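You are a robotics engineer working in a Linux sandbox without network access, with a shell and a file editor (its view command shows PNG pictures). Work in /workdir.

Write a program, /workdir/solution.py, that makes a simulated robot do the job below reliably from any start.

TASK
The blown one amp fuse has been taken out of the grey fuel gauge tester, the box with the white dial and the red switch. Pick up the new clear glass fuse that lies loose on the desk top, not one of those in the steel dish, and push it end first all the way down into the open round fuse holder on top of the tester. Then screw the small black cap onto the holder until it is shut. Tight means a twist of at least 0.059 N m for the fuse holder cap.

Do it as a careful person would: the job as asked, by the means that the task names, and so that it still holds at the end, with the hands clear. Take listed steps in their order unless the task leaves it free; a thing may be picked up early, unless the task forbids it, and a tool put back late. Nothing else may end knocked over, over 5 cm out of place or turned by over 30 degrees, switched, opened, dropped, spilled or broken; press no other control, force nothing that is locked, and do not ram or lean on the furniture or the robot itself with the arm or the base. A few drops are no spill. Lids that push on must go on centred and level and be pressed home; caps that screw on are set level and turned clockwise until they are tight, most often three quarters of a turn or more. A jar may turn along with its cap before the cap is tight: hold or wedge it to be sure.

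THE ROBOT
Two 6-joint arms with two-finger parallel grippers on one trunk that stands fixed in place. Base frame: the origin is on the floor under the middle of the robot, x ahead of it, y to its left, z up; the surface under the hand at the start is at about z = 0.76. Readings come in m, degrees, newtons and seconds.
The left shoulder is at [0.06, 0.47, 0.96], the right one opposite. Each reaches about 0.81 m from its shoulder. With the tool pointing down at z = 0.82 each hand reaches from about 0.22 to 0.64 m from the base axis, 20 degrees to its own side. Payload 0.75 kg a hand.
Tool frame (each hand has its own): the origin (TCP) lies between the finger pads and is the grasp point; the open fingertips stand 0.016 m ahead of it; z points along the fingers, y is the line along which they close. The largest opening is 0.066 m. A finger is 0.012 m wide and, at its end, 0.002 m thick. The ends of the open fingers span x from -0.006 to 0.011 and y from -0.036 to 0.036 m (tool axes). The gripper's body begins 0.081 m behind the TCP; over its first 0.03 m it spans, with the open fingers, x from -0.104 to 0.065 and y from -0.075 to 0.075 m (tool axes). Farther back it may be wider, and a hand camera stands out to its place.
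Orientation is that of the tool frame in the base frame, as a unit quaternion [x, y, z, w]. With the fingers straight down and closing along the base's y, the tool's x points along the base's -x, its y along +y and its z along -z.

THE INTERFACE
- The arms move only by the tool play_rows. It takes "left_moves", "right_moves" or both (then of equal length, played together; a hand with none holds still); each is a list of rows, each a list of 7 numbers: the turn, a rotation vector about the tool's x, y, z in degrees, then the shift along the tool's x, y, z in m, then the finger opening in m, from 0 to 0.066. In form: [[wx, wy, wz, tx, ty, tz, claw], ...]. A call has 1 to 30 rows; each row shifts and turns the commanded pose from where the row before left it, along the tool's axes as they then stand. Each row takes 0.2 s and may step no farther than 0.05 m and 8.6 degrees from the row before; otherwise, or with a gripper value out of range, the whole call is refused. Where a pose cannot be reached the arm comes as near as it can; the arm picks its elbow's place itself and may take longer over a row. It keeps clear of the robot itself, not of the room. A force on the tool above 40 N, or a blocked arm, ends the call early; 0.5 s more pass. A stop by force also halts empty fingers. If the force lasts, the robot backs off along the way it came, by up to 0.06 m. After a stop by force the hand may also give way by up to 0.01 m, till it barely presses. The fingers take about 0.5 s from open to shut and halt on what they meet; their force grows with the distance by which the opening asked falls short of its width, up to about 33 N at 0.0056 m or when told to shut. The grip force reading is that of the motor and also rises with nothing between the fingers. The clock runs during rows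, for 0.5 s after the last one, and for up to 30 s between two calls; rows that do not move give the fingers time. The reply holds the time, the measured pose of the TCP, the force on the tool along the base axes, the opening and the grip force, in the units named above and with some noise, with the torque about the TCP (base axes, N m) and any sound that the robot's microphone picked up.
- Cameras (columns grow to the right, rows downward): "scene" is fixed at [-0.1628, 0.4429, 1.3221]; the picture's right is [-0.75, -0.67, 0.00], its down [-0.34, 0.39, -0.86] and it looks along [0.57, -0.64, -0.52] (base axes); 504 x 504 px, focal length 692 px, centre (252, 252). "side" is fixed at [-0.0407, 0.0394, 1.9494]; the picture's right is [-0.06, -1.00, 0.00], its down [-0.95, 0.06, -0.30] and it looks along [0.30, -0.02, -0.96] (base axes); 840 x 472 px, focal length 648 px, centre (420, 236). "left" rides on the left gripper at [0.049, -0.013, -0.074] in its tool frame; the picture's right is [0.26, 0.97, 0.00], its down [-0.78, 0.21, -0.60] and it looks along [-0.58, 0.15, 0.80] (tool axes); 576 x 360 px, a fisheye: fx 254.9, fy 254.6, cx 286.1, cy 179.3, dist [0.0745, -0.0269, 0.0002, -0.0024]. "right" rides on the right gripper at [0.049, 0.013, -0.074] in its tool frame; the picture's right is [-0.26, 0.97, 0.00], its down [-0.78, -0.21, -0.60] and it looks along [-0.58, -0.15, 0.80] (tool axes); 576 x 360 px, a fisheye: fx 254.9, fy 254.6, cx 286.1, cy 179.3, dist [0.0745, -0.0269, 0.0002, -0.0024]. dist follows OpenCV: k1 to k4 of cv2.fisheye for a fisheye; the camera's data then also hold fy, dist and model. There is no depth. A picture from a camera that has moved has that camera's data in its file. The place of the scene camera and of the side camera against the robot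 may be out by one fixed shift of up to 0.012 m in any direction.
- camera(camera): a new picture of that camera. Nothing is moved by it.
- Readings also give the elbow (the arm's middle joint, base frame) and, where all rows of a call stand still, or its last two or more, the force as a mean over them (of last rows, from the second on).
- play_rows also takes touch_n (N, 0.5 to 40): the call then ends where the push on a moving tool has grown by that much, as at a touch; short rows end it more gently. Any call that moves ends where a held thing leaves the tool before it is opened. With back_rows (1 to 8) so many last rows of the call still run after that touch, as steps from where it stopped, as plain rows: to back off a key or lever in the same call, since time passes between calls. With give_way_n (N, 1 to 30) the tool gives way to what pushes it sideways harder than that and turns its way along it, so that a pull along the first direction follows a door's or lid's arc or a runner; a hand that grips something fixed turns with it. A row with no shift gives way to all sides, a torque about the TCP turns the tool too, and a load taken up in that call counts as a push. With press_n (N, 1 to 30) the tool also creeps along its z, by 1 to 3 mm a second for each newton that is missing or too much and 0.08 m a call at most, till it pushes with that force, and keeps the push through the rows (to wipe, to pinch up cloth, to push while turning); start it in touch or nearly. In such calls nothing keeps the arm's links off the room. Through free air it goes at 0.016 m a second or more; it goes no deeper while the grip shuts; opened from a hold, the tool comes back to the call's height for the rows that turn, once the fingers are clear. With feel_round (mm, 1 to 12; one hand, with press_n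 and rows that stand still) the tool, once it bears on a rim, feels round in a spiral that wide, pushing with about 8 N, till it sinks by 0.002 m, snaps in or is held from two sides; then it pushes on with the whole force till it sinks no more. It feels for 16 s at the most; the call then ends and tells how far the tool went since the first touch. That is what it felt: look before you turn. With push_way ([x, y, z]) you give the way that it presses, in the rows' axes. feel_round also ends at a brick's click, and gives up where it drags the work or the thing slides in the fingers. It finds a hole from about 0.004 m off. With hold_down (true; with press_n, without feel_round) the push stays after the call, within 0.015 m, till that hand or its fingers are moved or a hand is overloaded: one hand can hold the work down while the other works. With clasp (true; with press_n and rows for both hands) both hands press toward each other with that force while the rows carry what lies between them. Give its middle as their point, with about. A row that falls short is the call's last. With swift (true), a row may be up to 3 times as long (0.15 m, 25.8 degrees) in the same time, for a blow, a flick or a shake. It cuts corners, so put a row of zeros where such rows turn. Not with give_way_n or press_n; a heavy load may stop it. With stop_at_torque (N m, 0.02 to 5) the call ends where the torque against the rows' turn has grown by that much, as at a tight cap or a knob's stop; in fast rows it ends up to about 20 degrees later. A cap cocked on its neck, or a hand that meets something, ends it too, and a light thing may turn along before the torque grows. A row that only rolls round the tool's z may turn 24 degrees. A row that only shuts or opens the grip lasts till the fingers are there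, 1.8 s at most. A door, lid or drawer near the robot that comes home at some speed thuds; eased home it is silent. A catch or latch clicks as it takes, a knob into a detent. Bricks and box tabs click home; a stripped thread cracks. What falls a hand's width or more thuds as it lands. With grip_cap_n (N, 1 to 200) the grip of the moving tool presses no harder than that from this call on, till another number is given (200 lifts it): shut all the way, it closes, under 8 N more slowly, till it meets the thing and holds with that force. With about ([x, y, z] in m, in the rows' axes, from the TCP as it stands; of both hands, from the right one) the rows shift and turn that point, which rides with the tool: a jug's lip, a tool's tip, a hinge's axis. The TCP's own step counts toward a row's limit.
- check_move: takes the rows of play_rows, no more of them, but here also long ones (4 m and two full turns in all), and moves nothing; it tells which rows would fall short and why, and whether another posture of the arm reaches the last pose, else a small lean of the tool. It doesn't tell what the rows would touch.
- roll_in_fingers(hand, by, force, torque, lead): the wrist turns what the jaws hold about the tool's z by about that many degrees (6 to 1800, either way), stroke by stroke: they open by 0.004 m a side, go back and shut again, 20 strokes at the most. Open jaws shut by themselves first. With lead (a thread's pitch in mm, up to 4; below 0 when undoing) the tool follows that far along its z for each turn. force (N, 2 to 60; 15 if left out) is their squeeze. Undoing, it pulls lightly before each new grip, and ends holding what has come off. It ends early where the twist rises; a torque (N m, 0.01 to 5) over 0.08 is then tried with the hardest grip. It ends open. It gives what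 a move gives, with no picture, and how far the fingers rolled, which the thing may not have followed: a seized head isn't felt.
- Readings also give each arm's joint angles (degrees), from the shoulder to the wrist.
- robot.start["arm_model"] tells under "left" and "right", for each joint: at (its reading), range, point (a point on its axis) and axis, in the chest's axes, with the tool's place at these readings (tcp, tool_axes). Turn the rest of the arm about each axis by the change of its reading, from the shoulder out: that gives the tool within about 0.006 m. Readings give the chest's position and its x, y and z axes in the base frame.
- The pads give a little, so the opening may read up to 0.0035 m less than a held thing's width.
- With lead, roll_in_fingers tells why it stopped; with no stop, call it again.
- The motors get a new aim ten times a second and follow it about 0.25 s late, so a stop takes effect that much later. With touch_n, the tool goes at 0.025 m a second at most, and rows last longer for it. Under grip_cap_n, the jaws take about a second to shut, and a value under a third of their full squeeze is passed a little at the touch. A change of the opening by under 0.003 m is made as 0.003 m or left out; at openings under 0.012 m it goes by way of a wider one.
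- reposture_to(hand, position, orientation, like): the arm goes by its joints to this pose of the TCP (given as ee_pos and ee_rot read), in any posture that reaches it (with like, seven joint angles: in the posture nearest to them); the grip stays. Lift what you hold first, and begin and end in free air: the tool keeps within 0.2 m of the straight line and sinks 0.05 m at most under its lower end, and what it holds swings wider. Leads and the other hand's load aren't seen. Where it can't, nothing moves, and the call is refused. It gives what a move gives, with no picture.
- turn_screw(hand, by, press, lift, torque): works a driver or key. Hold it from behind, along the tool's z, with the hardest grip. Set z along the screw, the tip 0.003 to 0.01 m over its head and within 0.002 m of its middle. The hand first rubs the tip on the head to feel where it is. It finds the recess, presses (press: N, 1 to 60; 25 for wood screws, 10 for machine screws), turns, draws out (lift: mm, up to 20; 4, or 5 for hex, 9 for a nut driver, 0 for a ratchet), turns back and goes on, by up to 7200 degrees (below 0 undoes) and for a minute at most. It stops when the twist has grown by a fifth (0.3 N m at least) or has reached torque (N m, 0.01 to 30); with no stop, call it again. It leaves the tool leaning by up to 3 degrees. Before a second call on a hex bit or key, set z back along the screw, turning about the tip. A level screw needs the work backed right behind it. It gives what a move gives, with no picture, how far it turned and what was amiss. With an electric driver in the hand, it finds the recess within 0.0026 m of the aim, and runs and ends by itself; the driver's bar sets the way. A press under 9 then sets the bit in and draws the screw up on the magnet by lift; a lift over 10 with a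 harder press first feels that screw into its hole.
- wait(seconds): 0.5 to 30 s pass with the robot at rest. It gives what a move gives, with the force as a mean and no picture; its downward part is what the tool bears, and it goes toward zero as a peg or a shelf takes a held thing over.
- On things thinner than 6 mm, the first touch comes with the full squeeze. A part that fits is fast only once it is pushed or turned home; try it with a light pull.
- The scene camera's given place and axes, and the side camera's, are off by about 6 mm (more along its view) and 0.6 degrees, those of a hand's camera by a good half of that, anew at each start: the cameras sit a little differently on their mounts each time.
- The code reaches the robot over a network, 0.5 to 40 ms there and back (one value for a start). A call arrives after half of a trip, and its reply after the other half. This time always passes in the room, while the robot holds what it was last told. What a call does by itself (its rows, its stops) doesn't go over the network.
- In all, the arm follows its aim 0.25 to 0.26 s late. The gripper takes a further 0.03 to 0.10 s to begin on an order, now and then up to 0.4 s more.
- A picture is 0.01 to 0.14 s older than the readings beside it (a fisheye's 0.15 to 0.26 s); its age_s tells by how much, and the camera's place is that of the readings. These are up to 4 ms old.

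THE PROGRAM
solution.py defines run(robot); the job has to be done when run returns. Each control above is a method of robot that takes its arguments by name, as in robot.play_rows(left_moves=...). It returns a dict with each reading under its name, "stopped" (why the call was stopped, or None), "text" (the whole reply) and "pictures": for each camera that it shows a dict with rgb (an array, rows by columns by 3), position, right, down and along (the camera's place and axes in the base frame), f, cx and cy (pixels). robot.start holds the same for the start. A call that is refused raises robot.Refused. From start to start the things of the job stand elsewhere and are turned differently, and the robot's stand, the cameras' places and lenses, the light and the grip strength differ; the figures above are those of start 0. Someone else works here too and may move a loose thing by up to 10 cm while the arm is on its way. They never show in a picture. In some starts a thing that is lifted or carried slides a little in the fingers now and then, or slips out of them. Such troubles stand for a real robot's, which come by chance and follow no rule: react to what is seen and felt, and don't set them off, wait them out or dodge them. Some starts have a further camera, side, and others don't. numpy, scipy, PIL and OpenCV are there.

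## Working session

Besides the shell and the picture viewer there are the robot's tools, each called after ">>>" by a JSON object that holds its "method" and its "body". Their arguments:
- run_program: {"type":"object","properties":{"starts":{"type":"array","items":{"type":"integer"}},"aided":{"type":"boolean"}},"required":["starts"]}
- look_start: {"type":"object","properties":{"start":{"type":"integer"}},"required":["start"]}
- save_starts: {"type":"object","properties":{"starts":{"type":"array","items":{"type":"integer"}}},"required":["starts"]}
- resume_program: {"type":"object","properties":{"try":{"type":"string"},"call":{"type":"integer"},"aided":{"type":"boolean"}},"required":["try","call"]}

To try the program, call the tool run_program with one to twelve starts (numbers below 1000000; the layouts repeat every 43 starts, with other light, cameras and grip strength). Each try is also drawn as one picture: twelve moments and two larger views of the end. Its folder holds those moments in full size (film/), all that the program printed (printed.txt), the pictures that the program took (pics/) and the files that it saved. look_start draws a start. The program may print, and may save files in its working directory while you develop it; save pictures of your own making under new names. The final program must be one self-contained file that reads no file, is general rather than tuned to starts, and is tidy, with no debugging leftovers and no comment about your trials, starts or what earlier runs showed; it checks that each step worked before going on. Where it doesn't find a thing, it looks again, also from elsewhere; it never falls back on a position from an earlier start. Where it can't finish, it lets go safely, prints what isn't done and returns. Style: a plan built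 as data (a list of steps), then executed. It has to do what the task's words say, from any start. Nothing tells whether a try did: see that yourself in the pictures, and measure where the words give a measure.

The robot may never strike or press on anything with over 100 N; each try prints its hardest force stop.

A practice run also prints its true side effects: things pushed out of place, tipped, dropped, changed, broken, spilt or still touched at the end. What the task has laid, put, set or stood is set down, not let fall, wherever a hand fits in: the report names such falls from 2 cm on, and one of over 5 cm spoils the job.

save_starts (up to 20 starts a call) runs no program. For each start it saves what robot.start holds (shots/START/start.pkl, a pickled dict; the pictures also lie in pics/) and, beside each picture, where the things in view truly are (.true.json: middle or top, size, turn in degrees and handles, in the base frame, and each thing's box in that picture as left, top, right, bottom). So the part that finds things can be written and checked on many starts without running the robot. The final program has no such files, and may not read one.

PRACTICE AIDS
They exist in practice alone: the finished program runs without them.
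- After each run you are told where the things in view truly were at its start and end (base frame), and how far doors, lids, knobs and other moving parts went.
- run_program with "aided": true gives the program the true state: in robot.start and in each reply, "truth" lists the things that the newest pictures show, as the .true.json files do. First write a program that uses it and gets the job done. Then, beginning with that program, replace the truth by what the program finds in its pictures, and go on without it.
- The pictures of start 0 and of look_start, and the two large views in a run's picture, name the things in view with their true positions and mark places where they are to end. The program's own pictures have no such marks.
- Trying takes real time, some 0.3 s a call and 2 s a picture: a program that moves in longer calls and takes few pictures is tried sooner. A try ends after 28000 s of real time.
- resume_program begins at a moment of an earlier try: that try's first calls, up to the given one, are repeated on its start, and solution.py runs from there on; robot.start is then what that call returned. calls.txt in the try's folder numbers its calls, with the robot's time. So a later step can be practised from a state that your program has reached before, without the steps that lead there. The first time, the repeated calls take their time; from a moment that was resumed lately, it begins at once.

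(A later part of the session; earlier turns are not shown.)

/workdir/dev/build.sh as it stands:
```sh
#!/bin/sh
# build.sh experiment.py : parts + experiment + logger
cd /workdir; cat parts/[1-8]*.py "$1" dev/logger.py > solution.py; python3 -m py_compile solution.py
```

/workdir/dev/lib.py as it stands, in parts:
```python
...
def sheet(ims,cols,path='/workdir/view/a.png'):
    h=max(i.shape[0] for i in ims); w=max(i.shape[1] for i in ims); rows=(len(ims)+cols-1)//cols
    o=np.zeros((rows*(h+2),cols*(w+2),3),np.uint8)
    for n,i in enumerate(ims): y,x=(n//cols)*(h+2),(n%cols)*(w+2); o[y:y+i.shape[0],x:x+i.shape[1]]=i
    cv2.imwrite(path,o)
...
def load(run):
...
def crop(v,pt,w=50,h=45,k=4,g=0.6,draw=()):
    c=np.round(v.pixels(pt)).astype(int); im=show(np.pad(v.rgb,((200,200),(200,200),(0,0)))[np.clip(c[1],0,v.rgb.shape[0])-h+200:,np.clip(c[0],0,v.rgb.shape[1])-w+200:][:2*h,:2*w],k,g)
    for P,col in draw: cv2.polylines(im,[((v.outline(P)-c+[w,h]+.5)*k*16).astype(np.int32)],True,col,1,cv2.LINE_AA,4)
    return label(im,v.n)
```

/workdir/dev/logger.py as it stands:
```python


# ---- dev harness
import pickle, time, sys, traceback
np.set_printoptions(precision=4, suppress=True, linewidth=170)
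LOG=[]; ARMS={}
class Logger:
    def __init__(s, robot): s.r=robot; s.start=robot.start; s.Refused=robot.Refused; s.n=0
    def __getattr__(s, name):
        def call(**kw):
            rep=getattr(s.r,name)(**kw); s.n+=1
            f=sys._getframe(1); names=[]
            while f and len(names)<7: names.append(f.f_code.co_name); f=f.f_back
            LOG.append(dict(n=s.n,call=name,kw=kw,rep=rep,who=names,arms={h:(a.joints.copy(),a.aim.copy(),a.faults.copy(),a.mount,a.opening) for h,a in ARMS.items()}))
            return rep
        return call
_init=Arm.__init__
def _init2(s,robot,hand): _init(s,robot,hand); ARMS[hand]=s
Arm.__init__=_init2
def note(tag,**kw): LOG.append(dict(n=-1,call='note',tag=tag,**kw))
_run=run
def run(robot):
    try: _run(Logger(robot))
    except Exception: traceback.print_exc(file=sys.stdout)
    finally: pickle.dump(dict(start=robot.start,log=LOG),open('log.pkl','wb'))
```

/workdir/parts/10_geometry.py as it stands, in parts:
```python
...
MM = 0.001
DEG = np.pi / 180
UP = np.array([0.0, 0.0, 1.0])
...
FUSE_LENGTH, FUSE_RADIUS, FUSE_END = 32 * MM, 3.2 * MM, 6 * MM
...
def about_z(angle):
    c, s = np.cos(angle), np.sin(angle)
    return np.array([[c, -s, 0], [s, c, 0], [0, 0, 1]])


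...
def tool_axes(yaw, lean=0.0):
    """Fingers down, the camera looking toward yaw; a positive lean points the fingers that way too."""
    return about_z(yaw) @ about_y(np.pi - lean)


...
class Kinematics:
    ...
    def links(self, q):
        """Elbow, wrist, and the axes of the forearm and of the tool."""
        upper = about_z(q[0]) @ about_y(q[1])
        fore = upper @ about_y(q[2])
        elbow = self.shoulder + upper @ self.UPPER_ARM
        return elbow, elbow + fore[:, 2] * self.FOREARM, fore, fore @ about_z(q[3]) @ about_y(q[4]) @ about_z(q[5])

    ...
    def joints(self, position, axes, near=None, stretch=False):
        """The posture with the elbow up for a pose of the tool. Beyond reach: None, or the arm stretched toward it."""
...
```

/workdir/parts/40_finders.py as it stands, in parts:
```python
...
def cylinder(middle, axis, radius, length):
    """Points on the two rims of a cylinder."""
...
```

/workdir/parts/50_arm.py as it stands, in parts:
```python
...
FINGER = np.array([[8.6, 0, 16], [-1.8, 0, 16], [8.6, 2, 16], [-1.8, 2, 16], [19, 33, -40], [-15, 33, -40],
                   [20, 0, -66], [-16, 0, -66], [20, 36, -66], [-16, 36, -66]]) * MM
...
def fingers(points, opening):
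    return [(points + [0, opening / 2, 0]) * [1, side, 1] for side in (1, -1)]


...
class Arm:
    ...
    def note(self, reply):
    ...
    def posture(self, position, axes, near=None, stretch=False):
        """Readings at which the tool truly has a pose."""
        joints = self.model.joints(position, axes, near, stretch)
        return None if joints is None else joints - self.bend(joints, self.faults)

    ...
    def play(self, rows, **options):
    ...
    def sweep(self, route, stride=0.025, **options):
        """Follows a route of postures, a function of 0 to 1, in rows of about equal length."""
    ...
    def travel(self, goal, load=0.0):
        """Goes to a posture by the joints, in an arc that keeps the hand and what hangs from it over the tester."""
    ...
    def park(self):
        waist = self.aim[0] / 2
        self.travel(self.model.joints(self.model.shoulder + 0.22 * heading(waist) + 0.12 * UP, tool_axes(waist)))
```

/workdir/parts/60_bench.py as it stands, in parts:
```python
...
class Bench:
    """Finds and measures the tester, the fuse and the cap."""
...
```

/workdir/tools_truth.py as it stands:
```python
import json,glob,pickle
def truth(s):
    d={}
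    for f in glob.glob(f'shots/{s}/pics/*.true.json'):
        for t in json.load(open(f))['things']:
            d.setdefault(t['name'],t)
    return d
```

>>> {"method": "run_program", "body": {"starts": [2], "aided": true}}

```text
start 2: the program ran to its end; ended at 225 s after 237 calls; force stops 0; side effects: fusea is still touched; picture: runs/012_start2/film.png
truly, at the start (base frame, m): one amp fuse middle [0.37, -0.11, 0.763], turned -90.0 degrees; tester fuse holder top [0.321, 0.052, 0.794], turned 180.0 degrees; fuel gauge tester middle [0.373, 0.024, 0.795], turned 180.0 degrees; tester switch middle [0.362, 0.052, 0.814], turned to -10.0 degrees (shut -10.0, open 10.0); fuel gauge needle middle [0.421, 0.034, 0.812], turned to -0.0 degrees (shut 0.0, open 100.0); tester battery middle [0.418, -0.019, 0.796], turned 180.0 degrees; fuse holder cap middle [0.44, -0.13, 0.77], turned -90.0 degrees; test probe middle [0.514, 0.212, 0.768], turned 108.0 degrees; test probe middle [0.539, 0.203, 0.768], turned 104.0 degrees; smoked five amp fuse middle [0.61, -0.138, 0.767], turned -90.0 degrees; five amp fuse middle [0.61, -0.114, 0.767], turned -85.0 degrees; fuse dish middle [0.61, -0.115, 0.77], turned -90.0 degrees; fifteen amp fuse middle [0.614, -0.126, 0.767], turned -95.0 degrees; black lead plug middle [0.61, 0.252, 0.797], turned -70.0 degrees; red lead plug middle [0.628, 0.22, 0.797], turned -70.0 degrees; smoked one amp fuse middle [0.635, -0.12, 0.767], turned 0.0 degrees
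truly, at the end (base frame, m): one amp fuse middle [0.319, 0.056, 0.851], turned -148.0 degrees; tester fuse holder top [0.321, 0.052, 0.794], turned 179.0 degrees; fuel gauge tester middle [0.373, 0.024, 0.795], turned 179.0 degrees; tester switch middle [0.362, 0.052, 0.814], turned to -10.0 degrees (shut -10.0, open 10.0); fuel gauge needle middle [0.421, 0.034, 0.812], turned to 0.0 degrees (shut 0.0, open 100.0); tester battery middle [0.418, -0.019, 0.796], turned 179.0 degrees; fuse holder cap middle [0.44, -0.13, 0.77], turned -90.0 degrees; test probe middle [0.514, 0.212, 0.768], turned 108.0 degrees; test probe middle [0.539, 0.203, 0.768], turned 104.0 degrees; five amp fuse middle [0.61, -0.114, 0.767], turned -85.0 degrees; fuse dish middle [0.61, -0.115, 0.77], turned -90.0 degrees; fifteen amp fuse middle [0.614, -0.126, 0.767], turned -95.0 degrees; smoked five amp fuse middle [0.61, -0.138, 0.767], turned -90.0 degrees; red lead plug middle [0.628, 0.22, 0.797], turned -70.0 degrees; smoked one amp fuse middle [0.635, -0.12, 0.767], turned 0.0 degrees; black lead plug middle [0.61, 0.252, 0.797], turned -70.0 degrees
truly, parts that move: tester switch turns from -10 (shut) to 10 (open) degrees: -10 at the start, -10 to -10 on the way, -10 at the end; fuel gauge needle turns from 0 (shut) to 100 (open) degrees: -0 at the start, -0 to -0 on the way, 0 at the end
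8.2) (0.3 1.0 31.4) (0.2 1.9 25.6) (1.2 4.2 24.7) (1.9 2.5 19.3) (1.2 2.1 16.3) (1.1 0.8 12.9) (1.0 0.1 10.1) (1.5 1.3 7.7) (1.1 1.4 6.7) (1.4 0.7 4.7) (1.2 0.6 3.9) (1.9 0.3 2.7) (0.9 -0.2 0.3) (1.0 -0.2 0.3) (0.9 0.3 0.3) (0.9 0.3 0.3) (1.1 0.6 0.5) (1.2 0.9 0.5) (1.3 1.0 0.7) (1.2 1.5 0.5) (1.2 1.7 0.5) (1.2 1.7 0.6) (1.2 1.7 0.6) (0.7 2.5 0.6) (0.7 2.5 0.6) (0.5 1.2 0.4) (0.5 1.0 0.3) (0.5 1.0 0.3) (0.5 1.0 0.3) (0.7 1.0 0.3) (0.7 1.0 0.3)
False [0.9912 0.8412 0.    ]
end p [0.7 1.  0.3] aim-p [ -0.4  -5.5 -13.1] F [0.8, 3.3, 7.2] T -0.09 q6 84.7 84.9 op 0.005 24.2 
      T p fuse [0.321, 0.057, 0.826] -147.0 6 [0.81, 0.843]
      T holder [0.321, 0.052, 0.794] 179.0 None None
      T er cap [0.44, -0.13, 0.77] -90.0 0 [0.76, 0.78]
belief [0.3295 0.0502 0.8265]
up p [ 2.  -1.6  6.8] aim-p [ 1.8  1.2 16.7] F [7.8, 11.0, -9.0] T -0.33 q6 87.0 86.8 op 0.005 24.4 
up p [ 1.2 -2.9 14.3] aim-p [ 2.4  2.3 19.1] F [0.7, 3.3, -8.6] T -0.28 q6 89.0 88.6 op 0.005 24.1 
up p [ 0.4 -3.5 22.4] aim-p [ 3.   2.6 21. ] F [-2.5, -1.0, -9.2] T -0.26 q6 90.6 90.4 op 0.005 24.1 
      T p fuse [0.329, 0.025, 0.861] -148.0 7 [0.845, 0.877]
      T holder [0.321, 0.052, 0.794] 179.0 None None
      T er cap [0.44, -0.13, 0.77] -90.0 0 [0.76, 0.78]
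track [ 0.0001 -0.0001 -0.0001]
   path (1.4 -2.8 48.9) (0.0 -0.5 40.3) (-1.2 0.8 33.6) (-1.5 1.8 29.6) (0.1 2.4 23.7) (0.5 1.9 21.3) (-1.1 2.0 17.0) (-2.7 1.4 12.4) (-2.2 0.9 10.6) (-1.5 0.2 7.4) (-0.9 0.1 6.2) (-0.8 -1.1 4.1) (-1.9 -1.7 2.3) (-1.6 -1.1 1.4) (-0.8 -0.0 2.0) (-0.8 0.3 2.2) (-1.2 0.2 0.4) (-1.0 0.4 0.4) (-1.1 0.7 0.5) (-1.0 1.3 0.6) (-0.9 1.5 0.5) (-0.8 1.5 0.5) (-1.6 1.1 0.2) (-1.5 1.1 0.3) (-1.4 1.1 0.3) (-0.7 1.9 0.4) (-0.6 2.0 0.4) (-0.9 1.6 0.3) (-1.1 0.1 0.1) (-1.1 -0.2 0.1) (-1.1 -0.3 0.0) (-1.1 -0.3 0.0) (-1.1 -0.3 0.0) (-1.2 -1.0 0.2) (-1.0 -0.8 0.2) (-1.4 0.9 0.0) (-1.2 1.4 -0.1)
False [-1.2191  0.4515  0.    ]
end p [-1.2  1.4 -0.1] aim-p [ -2.7  -2.9 -10.6] F [0.5, -1.1, 8.8] T 0.33 q6 84.2 84.3 op 0.0047 24.3 
      T p fuse [0.319, 0.058, 0.826] -147.0 8 [0.81, 0.843]
      T holder [0.321, 0.052, 0.794] 179.0 None None
      T er cap [0.44, -0.13, 0.77] -90.0 0 [0.76, 0.78]
belief [0.3275 0.0505 0.8261]
up p [-0.9  0.3  4.2] aim-p [ 0.   1.9 18.7] F [5.9, 6.8, -8.5] T -0.27 q6 86.0 86.1 op 0.0048 24.1 
up p [-1.  -0.3 13.8] aim-p [-0.1  2.3 19.1] F [6.1, 7.7, -8.1] T -0.29 q6 87.7 88.0 op 0.0047 24.1 
up p [-1.6 -0.6 25. ] aim-p [ 0.2  2.3 17.8] F [6.3, 8.2, -9.0] T -0.31 q6 89.3 89.9 op 0.0047 24.3
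```

```bash
cd /workdir && head -c 5200 runs/012_start2/printed.txt; cat dev/u8.py; python3 dev/u8.py 012
```

```text
holder [0.3289 0.0484 0.8102]
fuse [ 0.3769 -0.1137  0.7632] [1.     0.0081 0.    ]
   path (0.6 -2.6 101.8) (0.4 1.6 100.7) (-1.2 2.5 92.6) (-0.9 -0.8 83.3) (0.4 -0.0 76.3) (-0.2 -0.6 67.0) (0.8 0.9 61.4) (0.5 -0.7 51.7) (0.6 -0.5 44.6) (-0.9 -1.2 36.1) (-1.5 -1.8 28.2) (-2.1 -1.7 21.8) (0.3 -0.1 18.8) (0.4 -0.2 13.6) (0.6 -0.6 11.7) (-0.4 -0.3 10.3) (0.3 1.3 8.6) (-0.1 1.4 7.3) (-0.3 1.0 6.4) (0.5 0.8 5.9) (-0.1 -0.1 4.5) (-0.2 -0.3 3.4) (0.7 0.2 2.5) (0.7 -0.1 0.7) (1.0 -0.3 0.2) (1.1 -0.1 0.3) (1.1 -0.1 0.1)
shut p [1.2 0.1 0.1] aim-p [ -2.8  -2.2 -10.1] F [-4.8, -0.9, 9.6] T -0.32 q6 129.8 130.6 op 0.005 23.8 
held [ 0.1543 -0.     19.9279] [-0.7067 -0.      0.7075]
lift p [ 1.1  2.5 20.8] aim-p [0.6 2.1 8.2] F [6.2, 12.2, -10.4] T 0.24 q6 126.2 126.6 op 0.005 24.1 
      T p fuse [0.368, -0.112, 0.888] -89.0 89 [0.884, 0.893]
      T holder [0.321, 0.052, 0.794] 180.0 None None
      T er cap [0.44, -0.13, 0.77] -90.0 0 [0.76, 0.78]
belief [ 0.375  -0.1159  0.8899]
      T p fuse [0.328, 0.02, 0.856] -147.0 1 [0.84, 0.872]
      T holder [0.321, 0.052, 0.794] 180.0 None None
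      T er cap [0.44, -0.13, 0.77] -90.0 0 [0.76, 0.78]
track [-0.0003  0.0007  0.0001]
   path (1.6 -1.2 30.3) (0.4 0.5 25.9) (1.1 1.3 22.1) (-0.5 1.2 16.7) (-0.3 1.8 15.6) (1.2 1.3 13.9) (1.4 0.3 10.3) (0.3 0.0 7.4) (-1.9 -0.6 4.3) (-2.0 -0.2 4.0) (-0.6 -0.9 3.0) (1.5 0.7 4.3) (0.4 -0.9 2.6) (0.4 -1.2 2.3) (-0.4 -0.3 2.9) (-0.6 0.2 2.1) (0.5 0.1 1.1) (0.9 0.1 1.0) (0.5 0.1 0.8) (0.5 0.1 0.8) (0.5 0.1 0.8) (0.2 -0.3 0.6) (0.4 0.6 0.6) (0.5 1.7 1.1) (0.2 1.5 0.8) (0.1 1.5 0.6) (-0.4 1.0 0.7) (-0.3 -0.1 0.6) (-0.3 -0.3 0.6) (-0.3 -0.3 0.6) (-0.3 -0.1 0.5)
False [0. 0. 0.]
end p [-0.3 -0.1  0.5] aim-p [-1.1 -4.1 -9.3] F [5.0, 5.1, 5.7] T 0.32 q6 83.9 83.7 op 0.005 24.4 
      T p fuse [0.32, 0.056, 0.826] -147.0 5 [0.81, 0.842]
      T holder [0.321, 0.052, 0.794] 180.0 None None
      T er cap [0.44, -0.13, 0.77] -90.0 0 [0.76, 0.78]
belief [0.3283 0.049  0.8268]
up p [-0.  -1.8  6.3] aim-p [ 1.5  1.  17.3] F [3.8, 6.8, -8.3] T -0.29 q6 85.8 85.6 op 0.005 24.2 
up p [ 0.4 -2.5 16.8] aim-p [ 0.9  1.5 16.8] F [5.2, 8.8, -8.6] T -0.29 q6 87.3 87.4 op 0.005 23.3 
up p [-0.  -3.7 25. ] aim-p [ 1.1  2.3 18.5] F [2.5, 4.3, -7.6] T -0.28 q6 89.2 89.3 op 0.005 24.0 
      T p fuse [0.326, 0.025, 0.859] -147.0 5 [0.843, 0.875]
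      T holder [0.321, 0.052, 0.794] 180.0 None None
      T er cap [0.44, -0.13, 0.77] -90.0 0 [0.76, 0.78]
track [ 0.0002  0.0001 -0.0001]
   path (2.1 -3.4 48.8) (2.5 -1.3 41.1) (1.2 0.2 36.9) (1.4 0.7 30.2) (-0.1 -0.6 23.7) (-0.9 -1.0 19.1) (0.7 -1.9 15.7) (0.2 -2.3 9.8) (-0.9 -1.8 7.3) (-1.1 -1.5 6.1) (-1.1 -1.1 5.1) (-1.1 -1.0 4.1) (0.8 -1.1 4.2) (0.9 -0.9 4.3) (0.8 -0.6 4.2) (-0.1 -2.5 1.6) (0.1 -2.4 1.6) (0.3 -1.8 2.2) (0.5 0.3 3.2) (1.5 -1.1 1.5) (1.5 -1.0 1.5) (0.5 -1.2 1.2) (0.4 -2.0 0.4) (0.1 -1.1 1.1) (0.2 -0.8 1.2) (-0.0 -0.7 1.1) (0.1 -1.2 0.3) (0.1 -1.1 0.4) (0.0 -1.1 0.3)
False [ 0.2257 -1.2803  0.    ]
end p [ 0.  -1.1  0.3] aim-p [-0.9 -1.4 -9.2] F [-6.1, -8.0, 5.3] T -0.35 q6 84.7 84.3 op 0.005 23.8 
      T p fuse [0.321, 0.055, 0.826] -147.0 5 [0.81, 0.842]
      T holder [0.321, 0.052, 0.794] 180.0 None None
      T er cap [0.44, -0.13, 0.77] -90.0 0 [0.76, 0.78]
belief [0.3288 0.0481 0.8265]
up p [ 1.  -1.6  9.4] aim-p [ 1.5  3.  18.1] F [6.2, 8.5, -8.9] T -0.29 q6 86.2 86.1 op 0.005 23.4 
up p [-0.4 -2.4 19.8] aim-p [ 2.6  3.5 17.6] F [4.8, 6.4, -8.1] T -0.29 q6 88.0 88.0 op 0.005 24.5 
up p [-1.2 -3.5 29.1] aim-p [ 3.4  4.5 20. ] F [-0.7, -0.6, -9.1] T -0.29 q6 90.2 89.8 op 0.005 24.3 
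      T p fuse [0.328, 0.026, 0.862] -147.0 5 [0.846, 0.878]
      T holder [0.321, 0.052, 0.794] 180.0 None None
      T er cap [0.44, -0.13, 0.77] -90.0 0 [0.76, 0.78]
track [-0.0001 -0.0001  0.0001]
   path (1.7 -3.2 46.5) (2.6 -0.4 38.2) (0.3 1.0 31.4) (0.2 1.9 25.6) (1.2 4.2 24.7) (1.9 2.5 19.3) (1.2 2.1 16.3) (1.1 0.8 12.9) (1.0 0.1 10.1) (1.5 1.3 7.7) (1.1 1.4 6.7) (1.4 0.7 4.7) (1.2 0.6 3.9) (1.9 0.3 2.7) (0.9 -0.2 0.3) (1.0 -0.2 0.3) (0.9 0.3 0.3) (0.9 0.3 0.3) (1.1 0.6 0.5) (1.2 0.9 0.5) (1.3 1.0 0.7) (1.2 1.5 0.5) (1.2 1.7 0.5) (1.2 1.7 0.6) (1.2 1.7 0.6) (0.7 2.5 0.6) (0.7 2.5 0.6) (0.5 1.2 0.4) (0.5 1.0 0.3) (0.5 1.0 0.3) (0.5 1.0 0.3) (0.7 1.0 0.3) (0.7 1.0 0.3)
False [0.9912 0.8412 0.    ]
end p [0.7 1.  0.3] aim-p [ -0.4  -5.5 -13.1] F [0.8, 3.3, 7.2] T -0.09 q6 84.7 84.9 op 0.005 24.2 
      T p fuse [0.321, 0.057, 0.826] -147.0 6 [0.81, 0.843]
      T holder [0.321, 0.052, 0.794] 179.0 None None
      T er cap [0.44, -0.13, 0.77] -90.0 0 [0.76, 0.78]
belief [0.3295 0.0502 0.8265]
up p [ 2.  -1.6  6.8] aim-p [ 1.8  1.2 16.7] F [7.8, 11.0, -9.0] T -0.33 q6 87.0 86.8 op 0.005 24.4 
up p [ 1.2 -2.9 14.3] aim-p [ 2.4  2.3 19.1] F [0.7, 3.3, -8.6] T -0.28 q6 89.0 88.6 op 0.005 24.1 
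up p [ 0.4 -3.5 22.4] aim-p [ 3.   2.6 21. ] F [-2.5, -1.0, -9.2] T -0.26 q6 90.6 90.4 op 0.005 24.1 
      T p fuse [0.329, 0.025, 0.861] -148.0 7 [0.845, 0.877]
      T holder [0.321, 0.052, 0.794] 179.0 None None
      T er cap [0.44, -0.13, 0.77] -90.0 0 [0.76, 0.78]
track [ 0.0001 -0.0001 -0.0001]
   path (1.4 -2.8 48.9) (0.0 -0.5 40.3) (-1.2 0.8 33.6) (-1.5 1.8 29.6) (0.1 2.4 23.7) (0.5 1.9 21.3) (-1.1 2.0 17.0)exec(open('dev/lib.py').read())
D,V,A=load(sys.argv[1]); o=[]
for v in V[13:]:
    if v.cam not in HANDS: continue
    p,R=v.tool
    if v.opening>0.06:
        if flat(p-[0.33,0.05,0])<0.16: o.append(crop(v,np.array([0.329,0.049,0.812]),36,36,3,0.6))
    else: o.append(crop(v,p+R@[0,0,0.019],36,36,3,0.6))
sheet(o,7)
```

View /workdir/view/a.png

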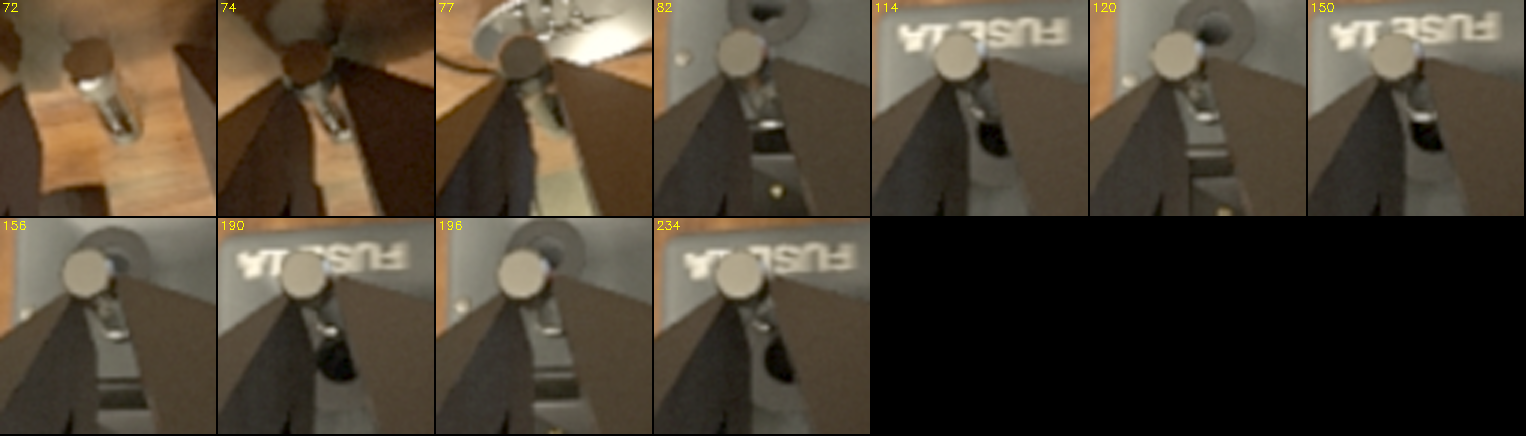

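```bash
cd /workdir && cat > dev/w5.py <<'E'
exec(open('dev/lib.py').read())
D,V,A=load('012'); h=[e for e in D['log'] if e.get('tag')=='held'][0]; held,along=h['held'],h['along']
H=np.array([0.3286,0.0491,0.8103]); o=[]
print(V[-1].faults[:6]/DEG,V[-1].faults[6:9],V[-1].faults[9:12]/DEG,V[-1].faults[12:]/MM)
G=about_z(-0.0149); sh=np.array([0.06,-0.47,0])
for v in V[13:21]:
    p,R=v.tool; c=p+R@held; u=R@along
    t=v.truth['one amp fuse']; tc=sh+G@(np.array(t['centre'])-sh)
    print(v.n,'truth-belief',(tc-c)*1e3,'tool',(tc-p)@R*1e3,t['tilt'])
    o.append(crop(v,p+R@[0,0,0.019],30,36,6,0.5,[(cylinder(c-u*0.016,u,FUSE_RADIUS,1e-5),(0,255,0)),(cylinder(c+u*0.016,u,FUSE_RADIUS,1e-5),(0,255,255)),(cylinder(H,UP,4.3*MM,1e-5),(0,0,255))]+[(F@R.T+p,(255,128,0)) for F in fingers(FINGER,v.opening)]))
sheet(o,4)
E
python3 dev/w5.py
```

```text
[-0.    0.09  0.21 -1.6  -1.32  0.08] [-0.   -0.01  0.02] [0.08 0.08 0.  ] [-0.29 -0.32 -0.44]
72 truth-belief [-1.45 -0.83 -0.33] tool [ 1.42 -0.83 19.13] 90
74 truth-belief [-1.61 -1.07 -0.31] tool [ 1.52 -1.06 19.  ] 90
77 truth-belief [-1.73 -0.73 -1.93] tool [ 2.75 -0.72 20.05] 89
82 truth-belief [-0.09  2.   -0.31] tool [ 1.34  0.26 21.55] 1
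114 truth-belief [-0.48  3.02 -0.78] tool [ 1.75  0.07 22.65] 5
120 truth-belief [-0.38  3.22 -0.34] tool [ 2.2   0.18 22.47] 5
150 truth-belief [-0.04  2.93 -0.46] tool [ 1.87  0.47 22.3 ] 5
156 truth-belief [-1.24  2.42 -0.71] tool [ 1.48 -0.8  22.27] 5
```

View /workdir/view/a.png

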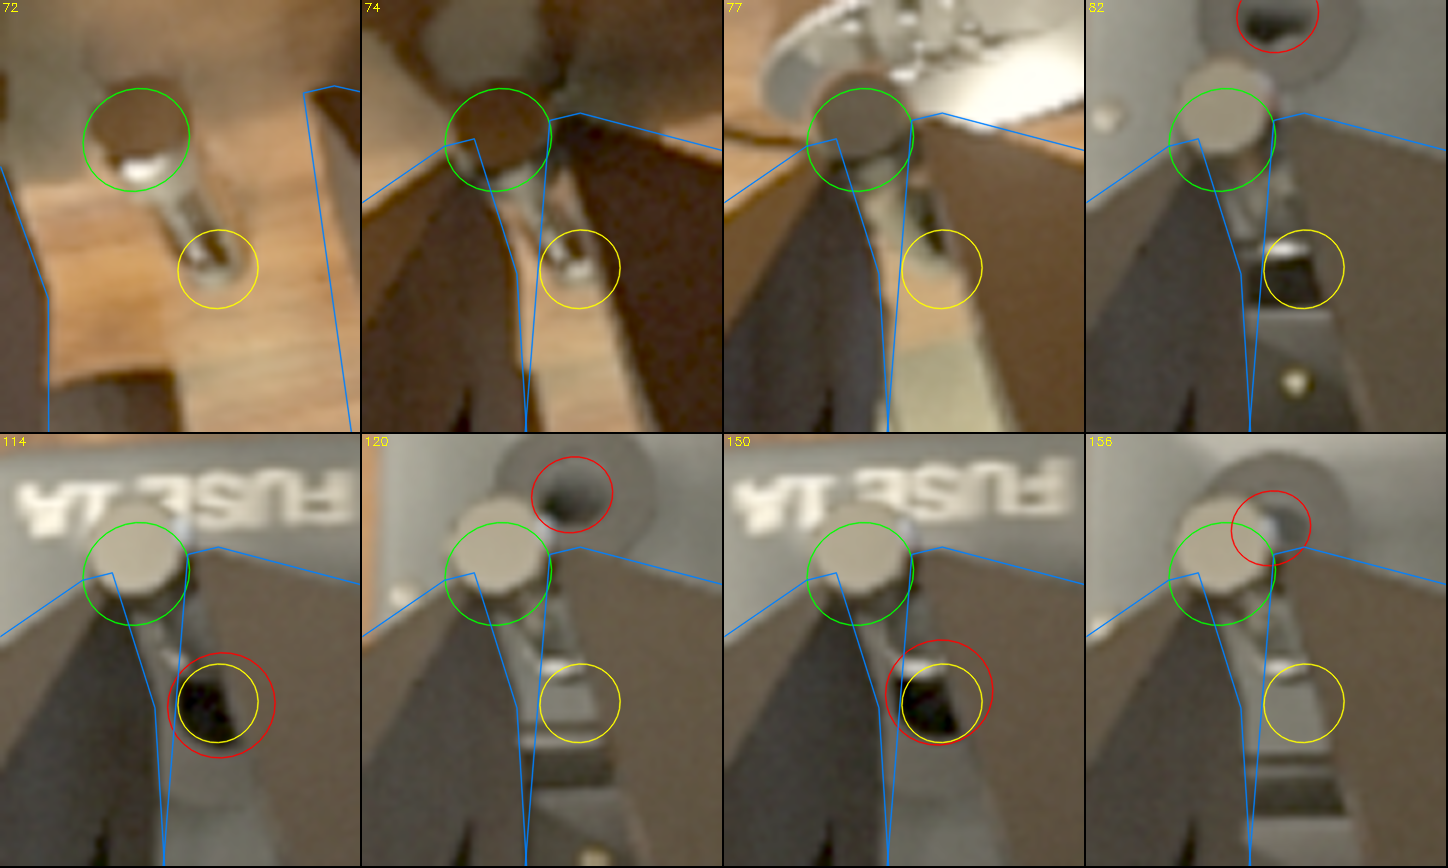

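```bash
cd /workdir && cat > dev/w6.py <<'E'
exec(open('dev/lib.py').read())
D,V,A=load(sys.argv[1]); a=A['right']
L=[e for e in D['log'] if e['call'] in('play_rows','wait')]
lo,hi=int(sys.argv[2]),int(sys.argv[3])
for i,e in enumerate(L):
    if 'right_moves' not in e['kw'] and e['call']!='wait': continue
    if not lo<=e['n']<=hi: continue
    r=e['rep']; a.note(r); aim=e['arms']['right'][1]; q=a.joints
    el,wr,fore,R=a.model.links(q); F=np.array(r['right_contact_force']); sh=a.model.shoulder
    tau=np.array([np.cross(UP,wr-sh)@F,np.cross(fore[:,1],wr-sh)@F,np.cross(fore[:,1],wr-el)@F])
    print(e['n'],'aim',(aim/DEG).round(2),'lag',((aim-q)/DEG).round(2),'tau',(-tau).round(2),'T',r['right_wrist_torque'])
E
python3 dev/w6.py 010 8 50;  python3 dev/w6.py 012 84 104
```

```text
8 aim [57.5  47.12 50.69 -0.   82.19  0.15] lag [ 0.25  0.2   0.99  0.09 -0.71  0.14] tau [0.78 2.77 2.03] T [-0.31, 0.16, 0.02]
9 aim [57.55 47.12 50.69 -0.   82.19  0.15] lag [ 0.24 -0.06  0.99  0.12 -0.7   0.05] tau [0.62 2.78 0.34] T [-0.14, 0.01, 0.01]
10 aim [57.6  47.12 50.69 -0.   82.19  0.15] lag [ 0.26 -0.04  0.93  0.11 -0.67  0.05] tau [-0.01  1.94  0.45] T [-0.17, 0.07, 0.04]
11 aim [57.65 47.12 50.69 -0.   82.19  0.15] lag [ 0.27 -0.08  0.93  0.11 -0.66 -0.04] tau [0.3  2.05 0.74] T [-0.18, 0.09, 0.0]
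12 aim [57.7  47.12 50.69 -0.   82.19  0.15] lag [ 0.28 -0.08  0.89  0.1  -0.61 -0.05] tau [0.23 2.34 1.07] T [-0.19, 0.13, 0.03]
13 aim [57.75 47.12 50.69 -0.   82.19  0.15] lag [ 0.21 -0.08  0.39  0.09 -0.3  -0.08] tau [0.49 0.97 1.84] T [-0.27, 0.17, 0.0]
14 aim [57.8  47.12 50.69 -0.   82.19  0.15] lag [ 0.22 -0.06  0.12  0.1  -0.09 -0.05] tau [0.18 0.73 1.21] T [-0.15, 0.05, -0.05]
15 aim [57.85 47.12 50.69 -0.   82.19  0.15] lag [ 0.26 -0.08  0.11  0.1  -0.09 -0.05] tau [0.06 0.62 1.05] T [-0.15, 0.07, -0.02]
16 aim [57.9  47.12 50.69 -0.   82.19  0.15] lag [ 0.3  -0.08  0.1   0.1  -0.09 -0.05] tau [0.43 0.5  1.  ] T [-0.15, 0.04, -0.02]
17 aim [57.95 47.12 50.69 -0.   82.19  0.15] lag [ 0.35 -0.09  0.09  0.1  -0.09 -0.06] tau [0.52 1.45 0.19] T [-0.01, 0.01, -0.01]
18 aim [58.   47.12 50.69 -0.   82.19  0.15] lag [ 0.34 -0.07  0.    0.09  0.   -0.04] tau [0.41 0.95 2.02] T [-0.37, 0.16, 0.0]
19 aim [58.05 47.12 50.69 -0.   82.19  0.15] lag [ 0.22 -0.08  0.    0.09  0.01 -0.05] tau [-0.07  1.24 -1.46] T [0.2, -0.15, 0.04]
20 aim [58.1  47.12 50.69 -0.   82.19  0.15] lag [ 0.26 -0.11  0.07  0.09 -0.02 -0.05] tau [ 0.28  1.57 -1.32] T [0.2, -0.14, 0.02]
21 aim [58.15 47.12 50.69 -0.   82.19  0.15] lag [ 0.21 -0.11  0.06  0.08 -0.02 -0.08] tau [ 0.63  0.89 -0.99] T [0.15, -0.11, 0.03]
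22 aim [58.1  47.12 50.69 -0.   82.19  0.15] lag [ 0.15 -0.1   0.06  0.08 -0.02 -0.08] tau [0.05 0.61 0.13] T [0.09, -0.08, 0.0]
23 aim [58.05 47.12 50.69 -0.   82.19  0.15] lag [ 0.1  -0.11  0.07  0.08 -0.09 -0.08] tau [-0.05  0.94 -1.74] T [0.31, -0.17, 0.0]
24 aim [58.   47.12 50.69 -0.   82.19  0.15] lag [ 0.05 -0.15  0.16  0.08 -0.14 -0.08] tau [ 0.15  0.73 -0.35] T [0.1, -0.12, -0.05]
25 aim [57.95 47.12 50.69 -0.   82.19  0.15] lag [ 0.01 -0.15  0.17  0.08 -0.13 -0.08] tau [-0.    0.99  0.2 ] T [-0.12, 0.1, -0.01]
26 aim [57.9  47.12 50.69 -0.   82.19  0.15] lag [-0.04 -0.16  0.17  0.08 -0.13 -0.08] tau [-0.24  1.08  0.41] T [-0.15, 0.06, -0.03]
27 aim [57.85 47.12 50.69 -0.   82.19  0.15] lag [-0.09 -0.16  0.16  0.08 -0.13 -0.08] tau [-0.04 -0.19  0.16] T [-0.06, 0.01, -0.03]
28 aim [57.8  47.12 50.69 -0.   82.19  0.15] lag [-0.13 -0.14  0.11  0.08 -0.09 -0.08] tau [-0.9   0.68  0.55] T [-0.05, 0.03, -0.02]
29 aim [57.75 47.12 50.69 -0.   82.19  0.15] lag [-0.09 -0.14  0.09  0.08 -0.1   0.02] tau [-0.45  0.32  1.65] T [-0.24, 0.13, 0.0]
30 aim [57.7  47.12 50.69 -0.   82.19  0.15] lag [-0.13 -0.16  0.08  0.08 -0.1   0.02] tau [-0.48  0.14  1.37] T [-0.25, 0.12, -0.05]
31 aim [57.65 47.12 50.69 -0.   82.19  0.15] lag [-0.05 -0.16  0.09  0.09 -0.1   0.13] tau [-0.28  0.64 -0.12] T [-0.02, -0.01, 0.0]
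32 aim [57.6  47.12 50.69 -0.   82.19  0.15] lag [-0.08 -0.16  0.08  0.1  -0.1   0.14] tau [-0.45  0.38 -0.13] T [-0.02, -0.02, -0.06]
33 aim [57.55 47.12 50.69 -0.   82.19  0.15] lag [-0.13 -0.18  0.58  0.09 -0.72  0.02] tau [-0.23  0.78 -2.3 ] T [0.31, -0.21, 0.05]
34 aim [57.5  47.12 50.69 -0.   82.19  0.15] lag [-0.16 -0.2   0.62  0.07 -0.76  0.03] tau [-0.17  1.35 -1.81] T [0.3, -0.22, 0.06]
35 aim [57.45 47.12 50.69 -0.   82.19  0.15] lag [-0.19 -0.22  0.69  0.08 -0.79  0.04] tau [ 0.11  1.48 -1.18] T [0.14, -0.09, 0.06]
36 aim [57.45 47.12 50.84 -0.   82.19  0.15] lag [-0.14 -0.22  0.86  0.09 -0.57  0.02] tau [0.03 1.63 1.86] T [-0.33, 0.16, 0.04]
37 aim [57.45 47.12 50.99 -0.   82.19  0.15] lag [-0.13 -0.19  0.56  0.11 -0.32  0.02] tau [-0.24  1.31  2.09] T [-0.3, 0.17, 0.01]
38 aim [57.45 47.12 51.14 -0.   82.19  0.15] lag [-0.1  -0.23  0.34  0.06 -0.08  0.03] tau [-0.4   0.9   2.02] T [-0.33, 0.19, 0.04]
39 aim [57.45 47.12 51.29 -0.   82.19  0.15] lag [-0.1  -0.22  0.47  0.06 -0.1   0.03] tau [ 0.23  0.88 -0.77] T [0.29, -0.19, -0.01]
40 aim [57.45 47.12 51.44 -0.   82.19  0.15] lag [-0.09 -0.21  0.47  0.09 -0.05  0.03] tau [-0.03  0.49  1.74] T [-0.35, 0.16, -0.02]
41 aim [57.45 47.12 51.59 -0.   82.19  0.15] lag [-0.06 -0.21  0.26  0.09  0.09  0.11] tau [-0.37  0.11  1.51] T [-0.21, 0.1, -0.05]
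42 aim [57.45 47.12 51.74 -0.   82.19  0.15] lag [-0.05 -0.2   0.35  0.08  0.1   0.12] tau [-0.27  0.49  1.31] T [0.02, 0.0, -0.02]
43 aim [57.45 47.12 51.89 -0.   82.19  0.15] lag [-0.04 -0.23  0.69  0.18 -0.68  0.12] tau [ 0.25  1.41 -2.04] T [0.31, -0.11, -0.02]
44 aim [57.45 47.12 52.04 -0.   82.19  0.15] lag [-0.03 -0.27  0.94  0.18 -0.79  0.12] tau [-0.12  1.76  1.01] T [-0.19, 0.23, -0.03]
45 aim [57.45 47.12 52.19 -0.   82.19  0.15] lag [-0.04 -0.26  0.81  0.19 -0.6   0.11] tau [-0.09  1.05  1.77] T [-0.25, 0.26, -0.03]
46 aim [57.45 47.12 52.34 -0.   82.19  0.15] lag [-0.03 -0.25  0.69  0.18 -0.39  0.12] tau [0.03 0.34 1.6 ] T [-0.26, 0.24, 0.0]
47 aim [57.45 47.12 52.49 -0.   82.19  0.15] lag [-0.02 -0.25  0.54  0.18 -0.16  0.12] tau [-0.05 -0.38  0.49] T [0.0, -0.03, 0.0]
48 aim [57.45 47.12 52.64 -0.   82.19  0.15] lag [-0.03 -0.23  0.11  0.2   0.05  0.12] tau [-0.79 -0.7   1.06] T [-0.22, 0.12, -0.01]
49 aim [57.45 47.12 52.79 -0.   82.19  0.15] lag [-0.03 -0.24  0.26  0.2   0.06  0.12] tau [-0.34 -0.2   0.77] T [0.16, -0.14, -0.02]
50 aim [57.45 47.12 52.94 -0.   82.19  0.15] lag [-0.02 -0.22  0.34  0.21  0.08  0.12] tau [-0.35  0.56  1.7 ] T [-0.09, 0.02, -0.04]
84 aim [51.12 35.71 87.79 59.89 40.29 89.51] lag [-0.02  0.99 -0.63  0.48  0.18 -0.51] tau [ 0.79  2.03 -1.34] T [-0.12, 0.21, 0.29]
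85 aim [51.07 36.26 87.94 60.66 40.14 88.38] lag [-0.06  1.01 -0.44  0.46  0.34 -0.63] tau [ 0.32  2.49 -0.24] T [-0.11, 0.2, 0.31]
86 aim [51.03 36.66 88.12 61.03 40.11 87.76] lag [-0.1   0.75 -0.21  0.34  0.08 -0.25] tau [-0.22  2.24 -0.76] T [-0.02, -0.33, -0.21]
87 aim [51.03 36.82 88.54 61.58 39.51 87.31] lag [-0.09  0.72  0.22  0.39 -0.41 -0.29] tau [0.02 2.56 1.28] T [-0.08, 0.23, 0.29]
88 aim [51.05 36.92 88.94 61.74 38.97 87.14] lag [-0.06  0.72  0.52  0.62 -0.43 -0.58] tau [0.09 2.08 1.8 ] T [-0.01, 0.27, 0.27]
89 aim [51.03 37.09 89.22 62.13 38.92 86.61] lag [-0.1   0.75  0.31  0.44  0.18 -0.38] tau [-0.1   2.58  2.21] T [-0.09, 0.2, 0.31]
90 aim [50.96 37.4  89.13 62.41 39.34 86.22] lag [-0.19  0.78  0.06  0.21  0.62 -0.31] tau [-0.13  2.02  1.08] T [-0.05, -0.27, -0.2]
91 aim [50.89 37.66 89.   62.56 39.59 85.81] lag [-0.25  0.71 -0.09  0.25  0.37 -0.4 ] tau [-0.32  1.76 -0.18] T [-0.04, -0.28, -0.22]
92 aim [50.88 37.68 89.05 62.93 39.17 85.34] lag [-0.25  0.63 -0.05  0.13 -0.06  0.04] tau [-0.08  2.7   0.22] T [-0.08, 0.08, 0.17]
93 aim [50.89 37.65 89.07 62.86 38.71 85.74] lag [-0.21  0.55  0.    0.58 -0.21 -0.57] tau [-0.17  2.25 -1.15] T [0.06, 0.31, 0.21]
94 aim [50.88 37.71 89.11 63.43 38.54 84.92] lag [-0.19  0.6   0.04  0.12  0.15 -0.  ] tau [0.27 2.1  1.58] T [-0.06, 0.2, 0.3]
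95 aim [50.88 37.73 88.9  62.65 39.06 85.88] lag [-0.18  0.6  -0.22  0.17  0.39  0.17] tau [-0.97  1.03 -0.5 ] T [0.04, -0.24, -0.31]
96 aim [50.88 37.82 88.84 63.04 39.15 85.62] lag [-0.18  0.7  -0.28  0.75  0.48 -0.4 ] tau [-0.23  2.09 -0.81] T [0.04, -0.23, -0.28]
97 aim [50.87 37.94 88.8  63.67 39.23 84.98] lag [-0.19  0.76 -0.29  0.79  0.34 -0.72] tau [-0.51  2.03 -0.76] T [-0.09, -0.33, -0.23]
98 aim [50.9  38.09 88.79 63.8  39.02 84.58] lag [-0.14  0.7  -0.24  0.39  0.03 -0.34] tau [-0.09  2.44 -0.13] T [-0.05, 0.1, 0.21]
99 aim [50.98 38.   88.8  63.33 38.73 85.06] lag [-0.08  0.55 -0.22  0.1   0.13  0.03] tau [ 0.59  2.03 -0.55] T [0.08, 0.25, 0.17]
100 aim [51.   37.99 88.78 63.16 38.81 85.26] lag [-0.05  0.53 -0.24 -0.06  0.3   0.24] tau [0.59 1.36 0.76] T [-0.03, 0.25, 0.27]
101 aim [51.02 37.99 88.74 63.   38.99 85.46] lag [-0.05  0.51 -0.26 -0.18  0.41  0.26] tau [-0.3   1.99 -1.38] T [0.04, -0.23, -0.31]
102 aim [51.03 37.98 88.74 62.92 39.07 85.44] lag [-0.04  0.5  -0.26 -0.27  0.5   0.24] tau [0.38 1.49 0.18] T [0.0, -0.15, -0.03]
103 aim [51.04 37.97 88.74 62.83 39.16 85.42] lag [-0.03  0.47 -0.25 -0.36  0.56  0.24] tau [0.07 1.65 0.47] T [-0.05, -0.13, -0.03]
104 aim [51.05 38.09 88.77 62.93 39.14 85.18] lag [-0.03  0.58 -0.01  0.61  0.27 -0.64] tau [ 0.3   2.7  -2.03] T [0.09, -0.21, -0.28]
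```

```bash
cd /workdir && cp dev/xc.py dev/x7.py && cat >> dev/x7.py <<'E'
def run(robot):
    b=Bench(robot)
    for a in b.arms: a.park()
    a=b.arms[1]
    p,axes=np.array([0.36,0.0,0.88]),tool_axes(1.0)
    a.travel(a.posture(p+0.04*UP,axes)); q=a.posture(p,axes); s=a.aim; a.sweep(lambda t:s+(q-s)*t,0.006)
    def series(tag,rows):
        F=[];Q=[];W=[];Z=[]
        for r in rows:
            a.play([r]); F.append(a.reply['right_contact_force'][1]); Q.append(a.joints[2]/DEG); W.append(a.joints[4]/DEG); Z.append(a.joints[0]/DEG)
        print(tag); print('  F',np.round(F).astype(int)); print('  q2',np.round(np.array(Q)-50,2)); print('  q4',np.round(np.array(W)-82,2))
    E=np.eye(6)
    series('tiny x',[E[3]*1e-6*(-1)**k for k in range(10)])
    series('tiny rot',[E[1]*1e-3*(-1)**k for k in range(10)])
    series('y .3 alt',[E[4]*3e-4*(-1)**k for k in range(10)])
    series('y .2 ramp',[E[4]*2e-4*(1 if k<12 else -1) for k in range(24)])
    series('roll .5 ramp',[E[2]*0.5*(1 if k<10 else -1) for k in range(20)])
    series('x .1 ramp',[E[3]*1e-4*(1 if k<15 else -1) for k in range(30)])
    series('pitch .03 ramp',[E[1]*0.03*(1 if k<15 else -1) for k in range(30)])
E
dev/build.sh dev/x7.py
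```

```text
(no output)
```

>>> {"method": "run_program", "body": {"starts": [2], "aided": true}}

```text
start 2: the program ran to its end; ended at 111 s after 141 calls; force stops 0; side effects: none; picture: runs/013_start2/film.png
truly, at the start (base frame, m): one amp fuse middle [0.37, -0.11, 0.763], turned -90.0 degrees; tester fuse holder top [0.321, 0.052, 0.794], turned 180.0 degrees; fuel gauge tester middle [0.373, 0.024, 0.795], turned 180.0 degrees; tester switch middle [0.362, 0.052, 0.814], turned to -10.0 degrees (shut -10.0, open 10.0); fuel gauge needle middle [0.421, 0.034, 0.812], turned to -0.0 degrees (shut 0.0, open 100.0); tester battery middle [0.418, -0.019, 0.796], turned 180.0 degrees; fuse holder cap middle [0.44, -0.13, 0.77], turned -90.0 degrees; test probe middle [0.514, 0.212, 0.768], turned 108.0 degrees; test probe middle [0.539, 0.203, 0.768], turned 104.0 degrees; smoked five amp fuse middle [0.61, -0.138, 0.767], turned -90.0 degrees; five amp fuse middle [0.61, -0.114, 0.767], turned -85.0 degrees; fuse dish middle [0.61, -0.115, 0.77], turned -90.0 degrees; fifteen amp fuse middle [0.614, -0.126, 0.767], turned -95.0 degrees; black lead plug middle [0.61, 0.252, 0.797], turned -70.0 degrees; red lead plug middle [0.628, 0.22, 0.797], turned -70.0 degrees; smoked one amp fuse middle [0.635, -0.12, 0.767], turned 0.0 degrees
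truly, at the end (base frame, m): one amp fuse middle [0.37, -0.11, 0.763], turned -90.0 degrees; tester fuse holder top [0.321, 0.052, 0.794], turned 180.0 degrees; fuel gauge tester middle [0.373, 0.024, 0.795], turned 180.0 degrees; tester switch middle [0.362, 0.052, 0.814], turned to -10.0 degrees (shut -10.0, open 10.0); fuel gauge needle middle [0.421, 0.034, 0.812], turned to -0.0 degrees (shut 0.0, open 100.0); tester battery middle [0.418, -0.019, 0.796], turned 180.0 degrees; fuse holder cap middle [0.44, -0.13, 0.77], turned -90.0 degrees; test probe middle [0.514, 0.212, 0.768], turned 108.0 degrees; five amp fuse middle [0.61, -0.114, 0.767], turned -85.0 degrees; test probe middle [0.539, 0.203, 0.768], turned 104.0 degrees; fuse dish middle [0.61, -0.115, 0.77], turned -90.0 degrees; fifteen amp fuse middle [0.614, -0.126, 0.767], turned -95.0 degrees; smoked five amp fuse middle [0.61, -0.138, 0.767], turned -90.0 degrees; smoked one amp fuse middle [0.635, -0.12, 0.767], turned 0.0 degrees; red lead plug middle [0.628, 0.22, 0.797], turned -70.0 degrees; black lead plug middle [0.61, 0.252, 0.797], turned -70.0 degrees
truly, parts that move: tester switch turns from -10 (shut) to 10 (open) degrees: -10 at the start, -10 to -10 on the way, -10 at the end; fuel gauge needle turns from 0 (shut) to 100 (open) degrees: -0 at the start, -0 to -0 on the way, -0 at the end
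tiny x
  F [4 2 1 6 5 3 3 3 0 1]
  q2 [-0.2  -0.19 -0.17 -0.13 -0.09 -0.07 -0.02 -0.01  0.   -0.01]
  q4 [0.7  0.7  0.7  0.67 0.6  0.61 0.62 0.61 0.61 0.58]
tiny rot
  F [ 0  1  0 -1 -1 -1 -1 -2 -2 -3]
  q2 [0.   0.06 0.08 0.08 0.09 0.07 0.1  0.13 0.19 0.2 ]
  q4 [0.58 0.54 0.55 0.57 0.56 0.57 0.59 0.53 0.49 0.51]
y .3 alt
  F [  8  10  -9  -8  -7  -8 -11  -6  -6  -6]
  q2 [0.28 0.36 0.38 0.37 0.38 0.35 0.34 0.35 0.34 0.34]
  q4 [0.38 0.35 0.35 0.36 0.36 0.37 0.36 0.37 0.35 0.35]
y .2 ramp
  F [ -6  -6  -6  -5  -5  -3  -2  -6 -13   1 -10  -8  -4  -4  -4   5   5   5 -12 -11  -9  -7  -8  -2]
  q2 [0.36 0.36 0.36 0.31 0.31 0.31 0.37 0.37 0.29 0.29 0.3  0.3  0.3  0.3  0.3  0.3  0.32 0.37 0.38 0.32 0.32 0.31 0.28 0.28]
  q4 [0.35 0.35 0.35 0.38 0.37 0.37 0.33 0.33 0.38 0.37 0.39 0.39 0.39 0.4  0.4  0.4  0.4  0.37 0.35 0.39 0.39 0.37 0.38 0.38]
roll .5 ramp
  F [ -8   9   5   5 -12 -12 -21 -15 -16 -14 -17 -21 -16 -20 -15   5   5   1   1 -12]
  q2 [ 0.29  0.29  0.31  0.31  0.33  0.31  0.3   0.28  0.23  0.39  0.37 -0.15 -0.19 -0.2  -0.26 -0.27 -0.25 -0.2  -0.19 -0.19]
  q4 [0.38 0.38 0.39 0.41 0.41 0.49 0.68 0.56 0.61 0.29 0.46 0.91 0.91 0.9  0.92 0.92 0.92 0.9  0.9  0.9 ]
x .1 ramp
  F [-12  -9  -9  -8  -7  11   8  12  10   7  12  -2  -2   7   8  14   2  15   0   0 -19  -7  -7  -6   3   3   2 -19 -17 -16]
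  q2 [-0.25 -0.28 -0.28 -0.31 -0.31 -0.33 -0.31 -0.14 -0.13 -0.1   0.31  0.32  0.32  0.32  0.34  0.48  0.49  0.69  0.7   0.69  0.57  0.56  0.5   0.49  0.49  0.5   0.5   0.49
  0.47  0.41]
  q4 [0.93 0.97 0.97 0.99 0.99 0.97 0.97 0.95 0.97 0.91 0.62 0.63 0.62 0.62 0.63 0.48 0.49 0.4  0.41 0.4  0.57 0.56 0.59 0.59 0.59 0.59 0.59 0.59 0.56 0.59]
pitch .03 ramp
  F [ -3  -2  -2  -2 -20 -20 -20 -18 -17 -17 -15 -14 -22 -21 -20 -19  -8 -17 -16 -14 -14  -7  10 -10  -9  -8  -1  11  12  12]
  q2 [ 0.42  0.42  0.42  0.42  0.33  0.1   0.09  0.02 -0.01 -0.03 -0.09 -0.11 -0.41 -0.48 -0.49 -0.5  -0.5  -0.57 -0.6  -0.64 -0.65 -0.71 -0.63 -0.63 -0.63 -0.63 -0.69 -0.48
 -0.3  -0.24]
  q4 [0.61 0.61 0.6  0.6  0.61 0.78 0.78 0.79 0.8  0.79 0.81 0.8  1.26 1.3  1.29 1.28 1.28 1.3  1.35 1.36 1.35 1.38 1.28 1.27 1.27 1.26 1.29 0.9  0.78 0.75]
```

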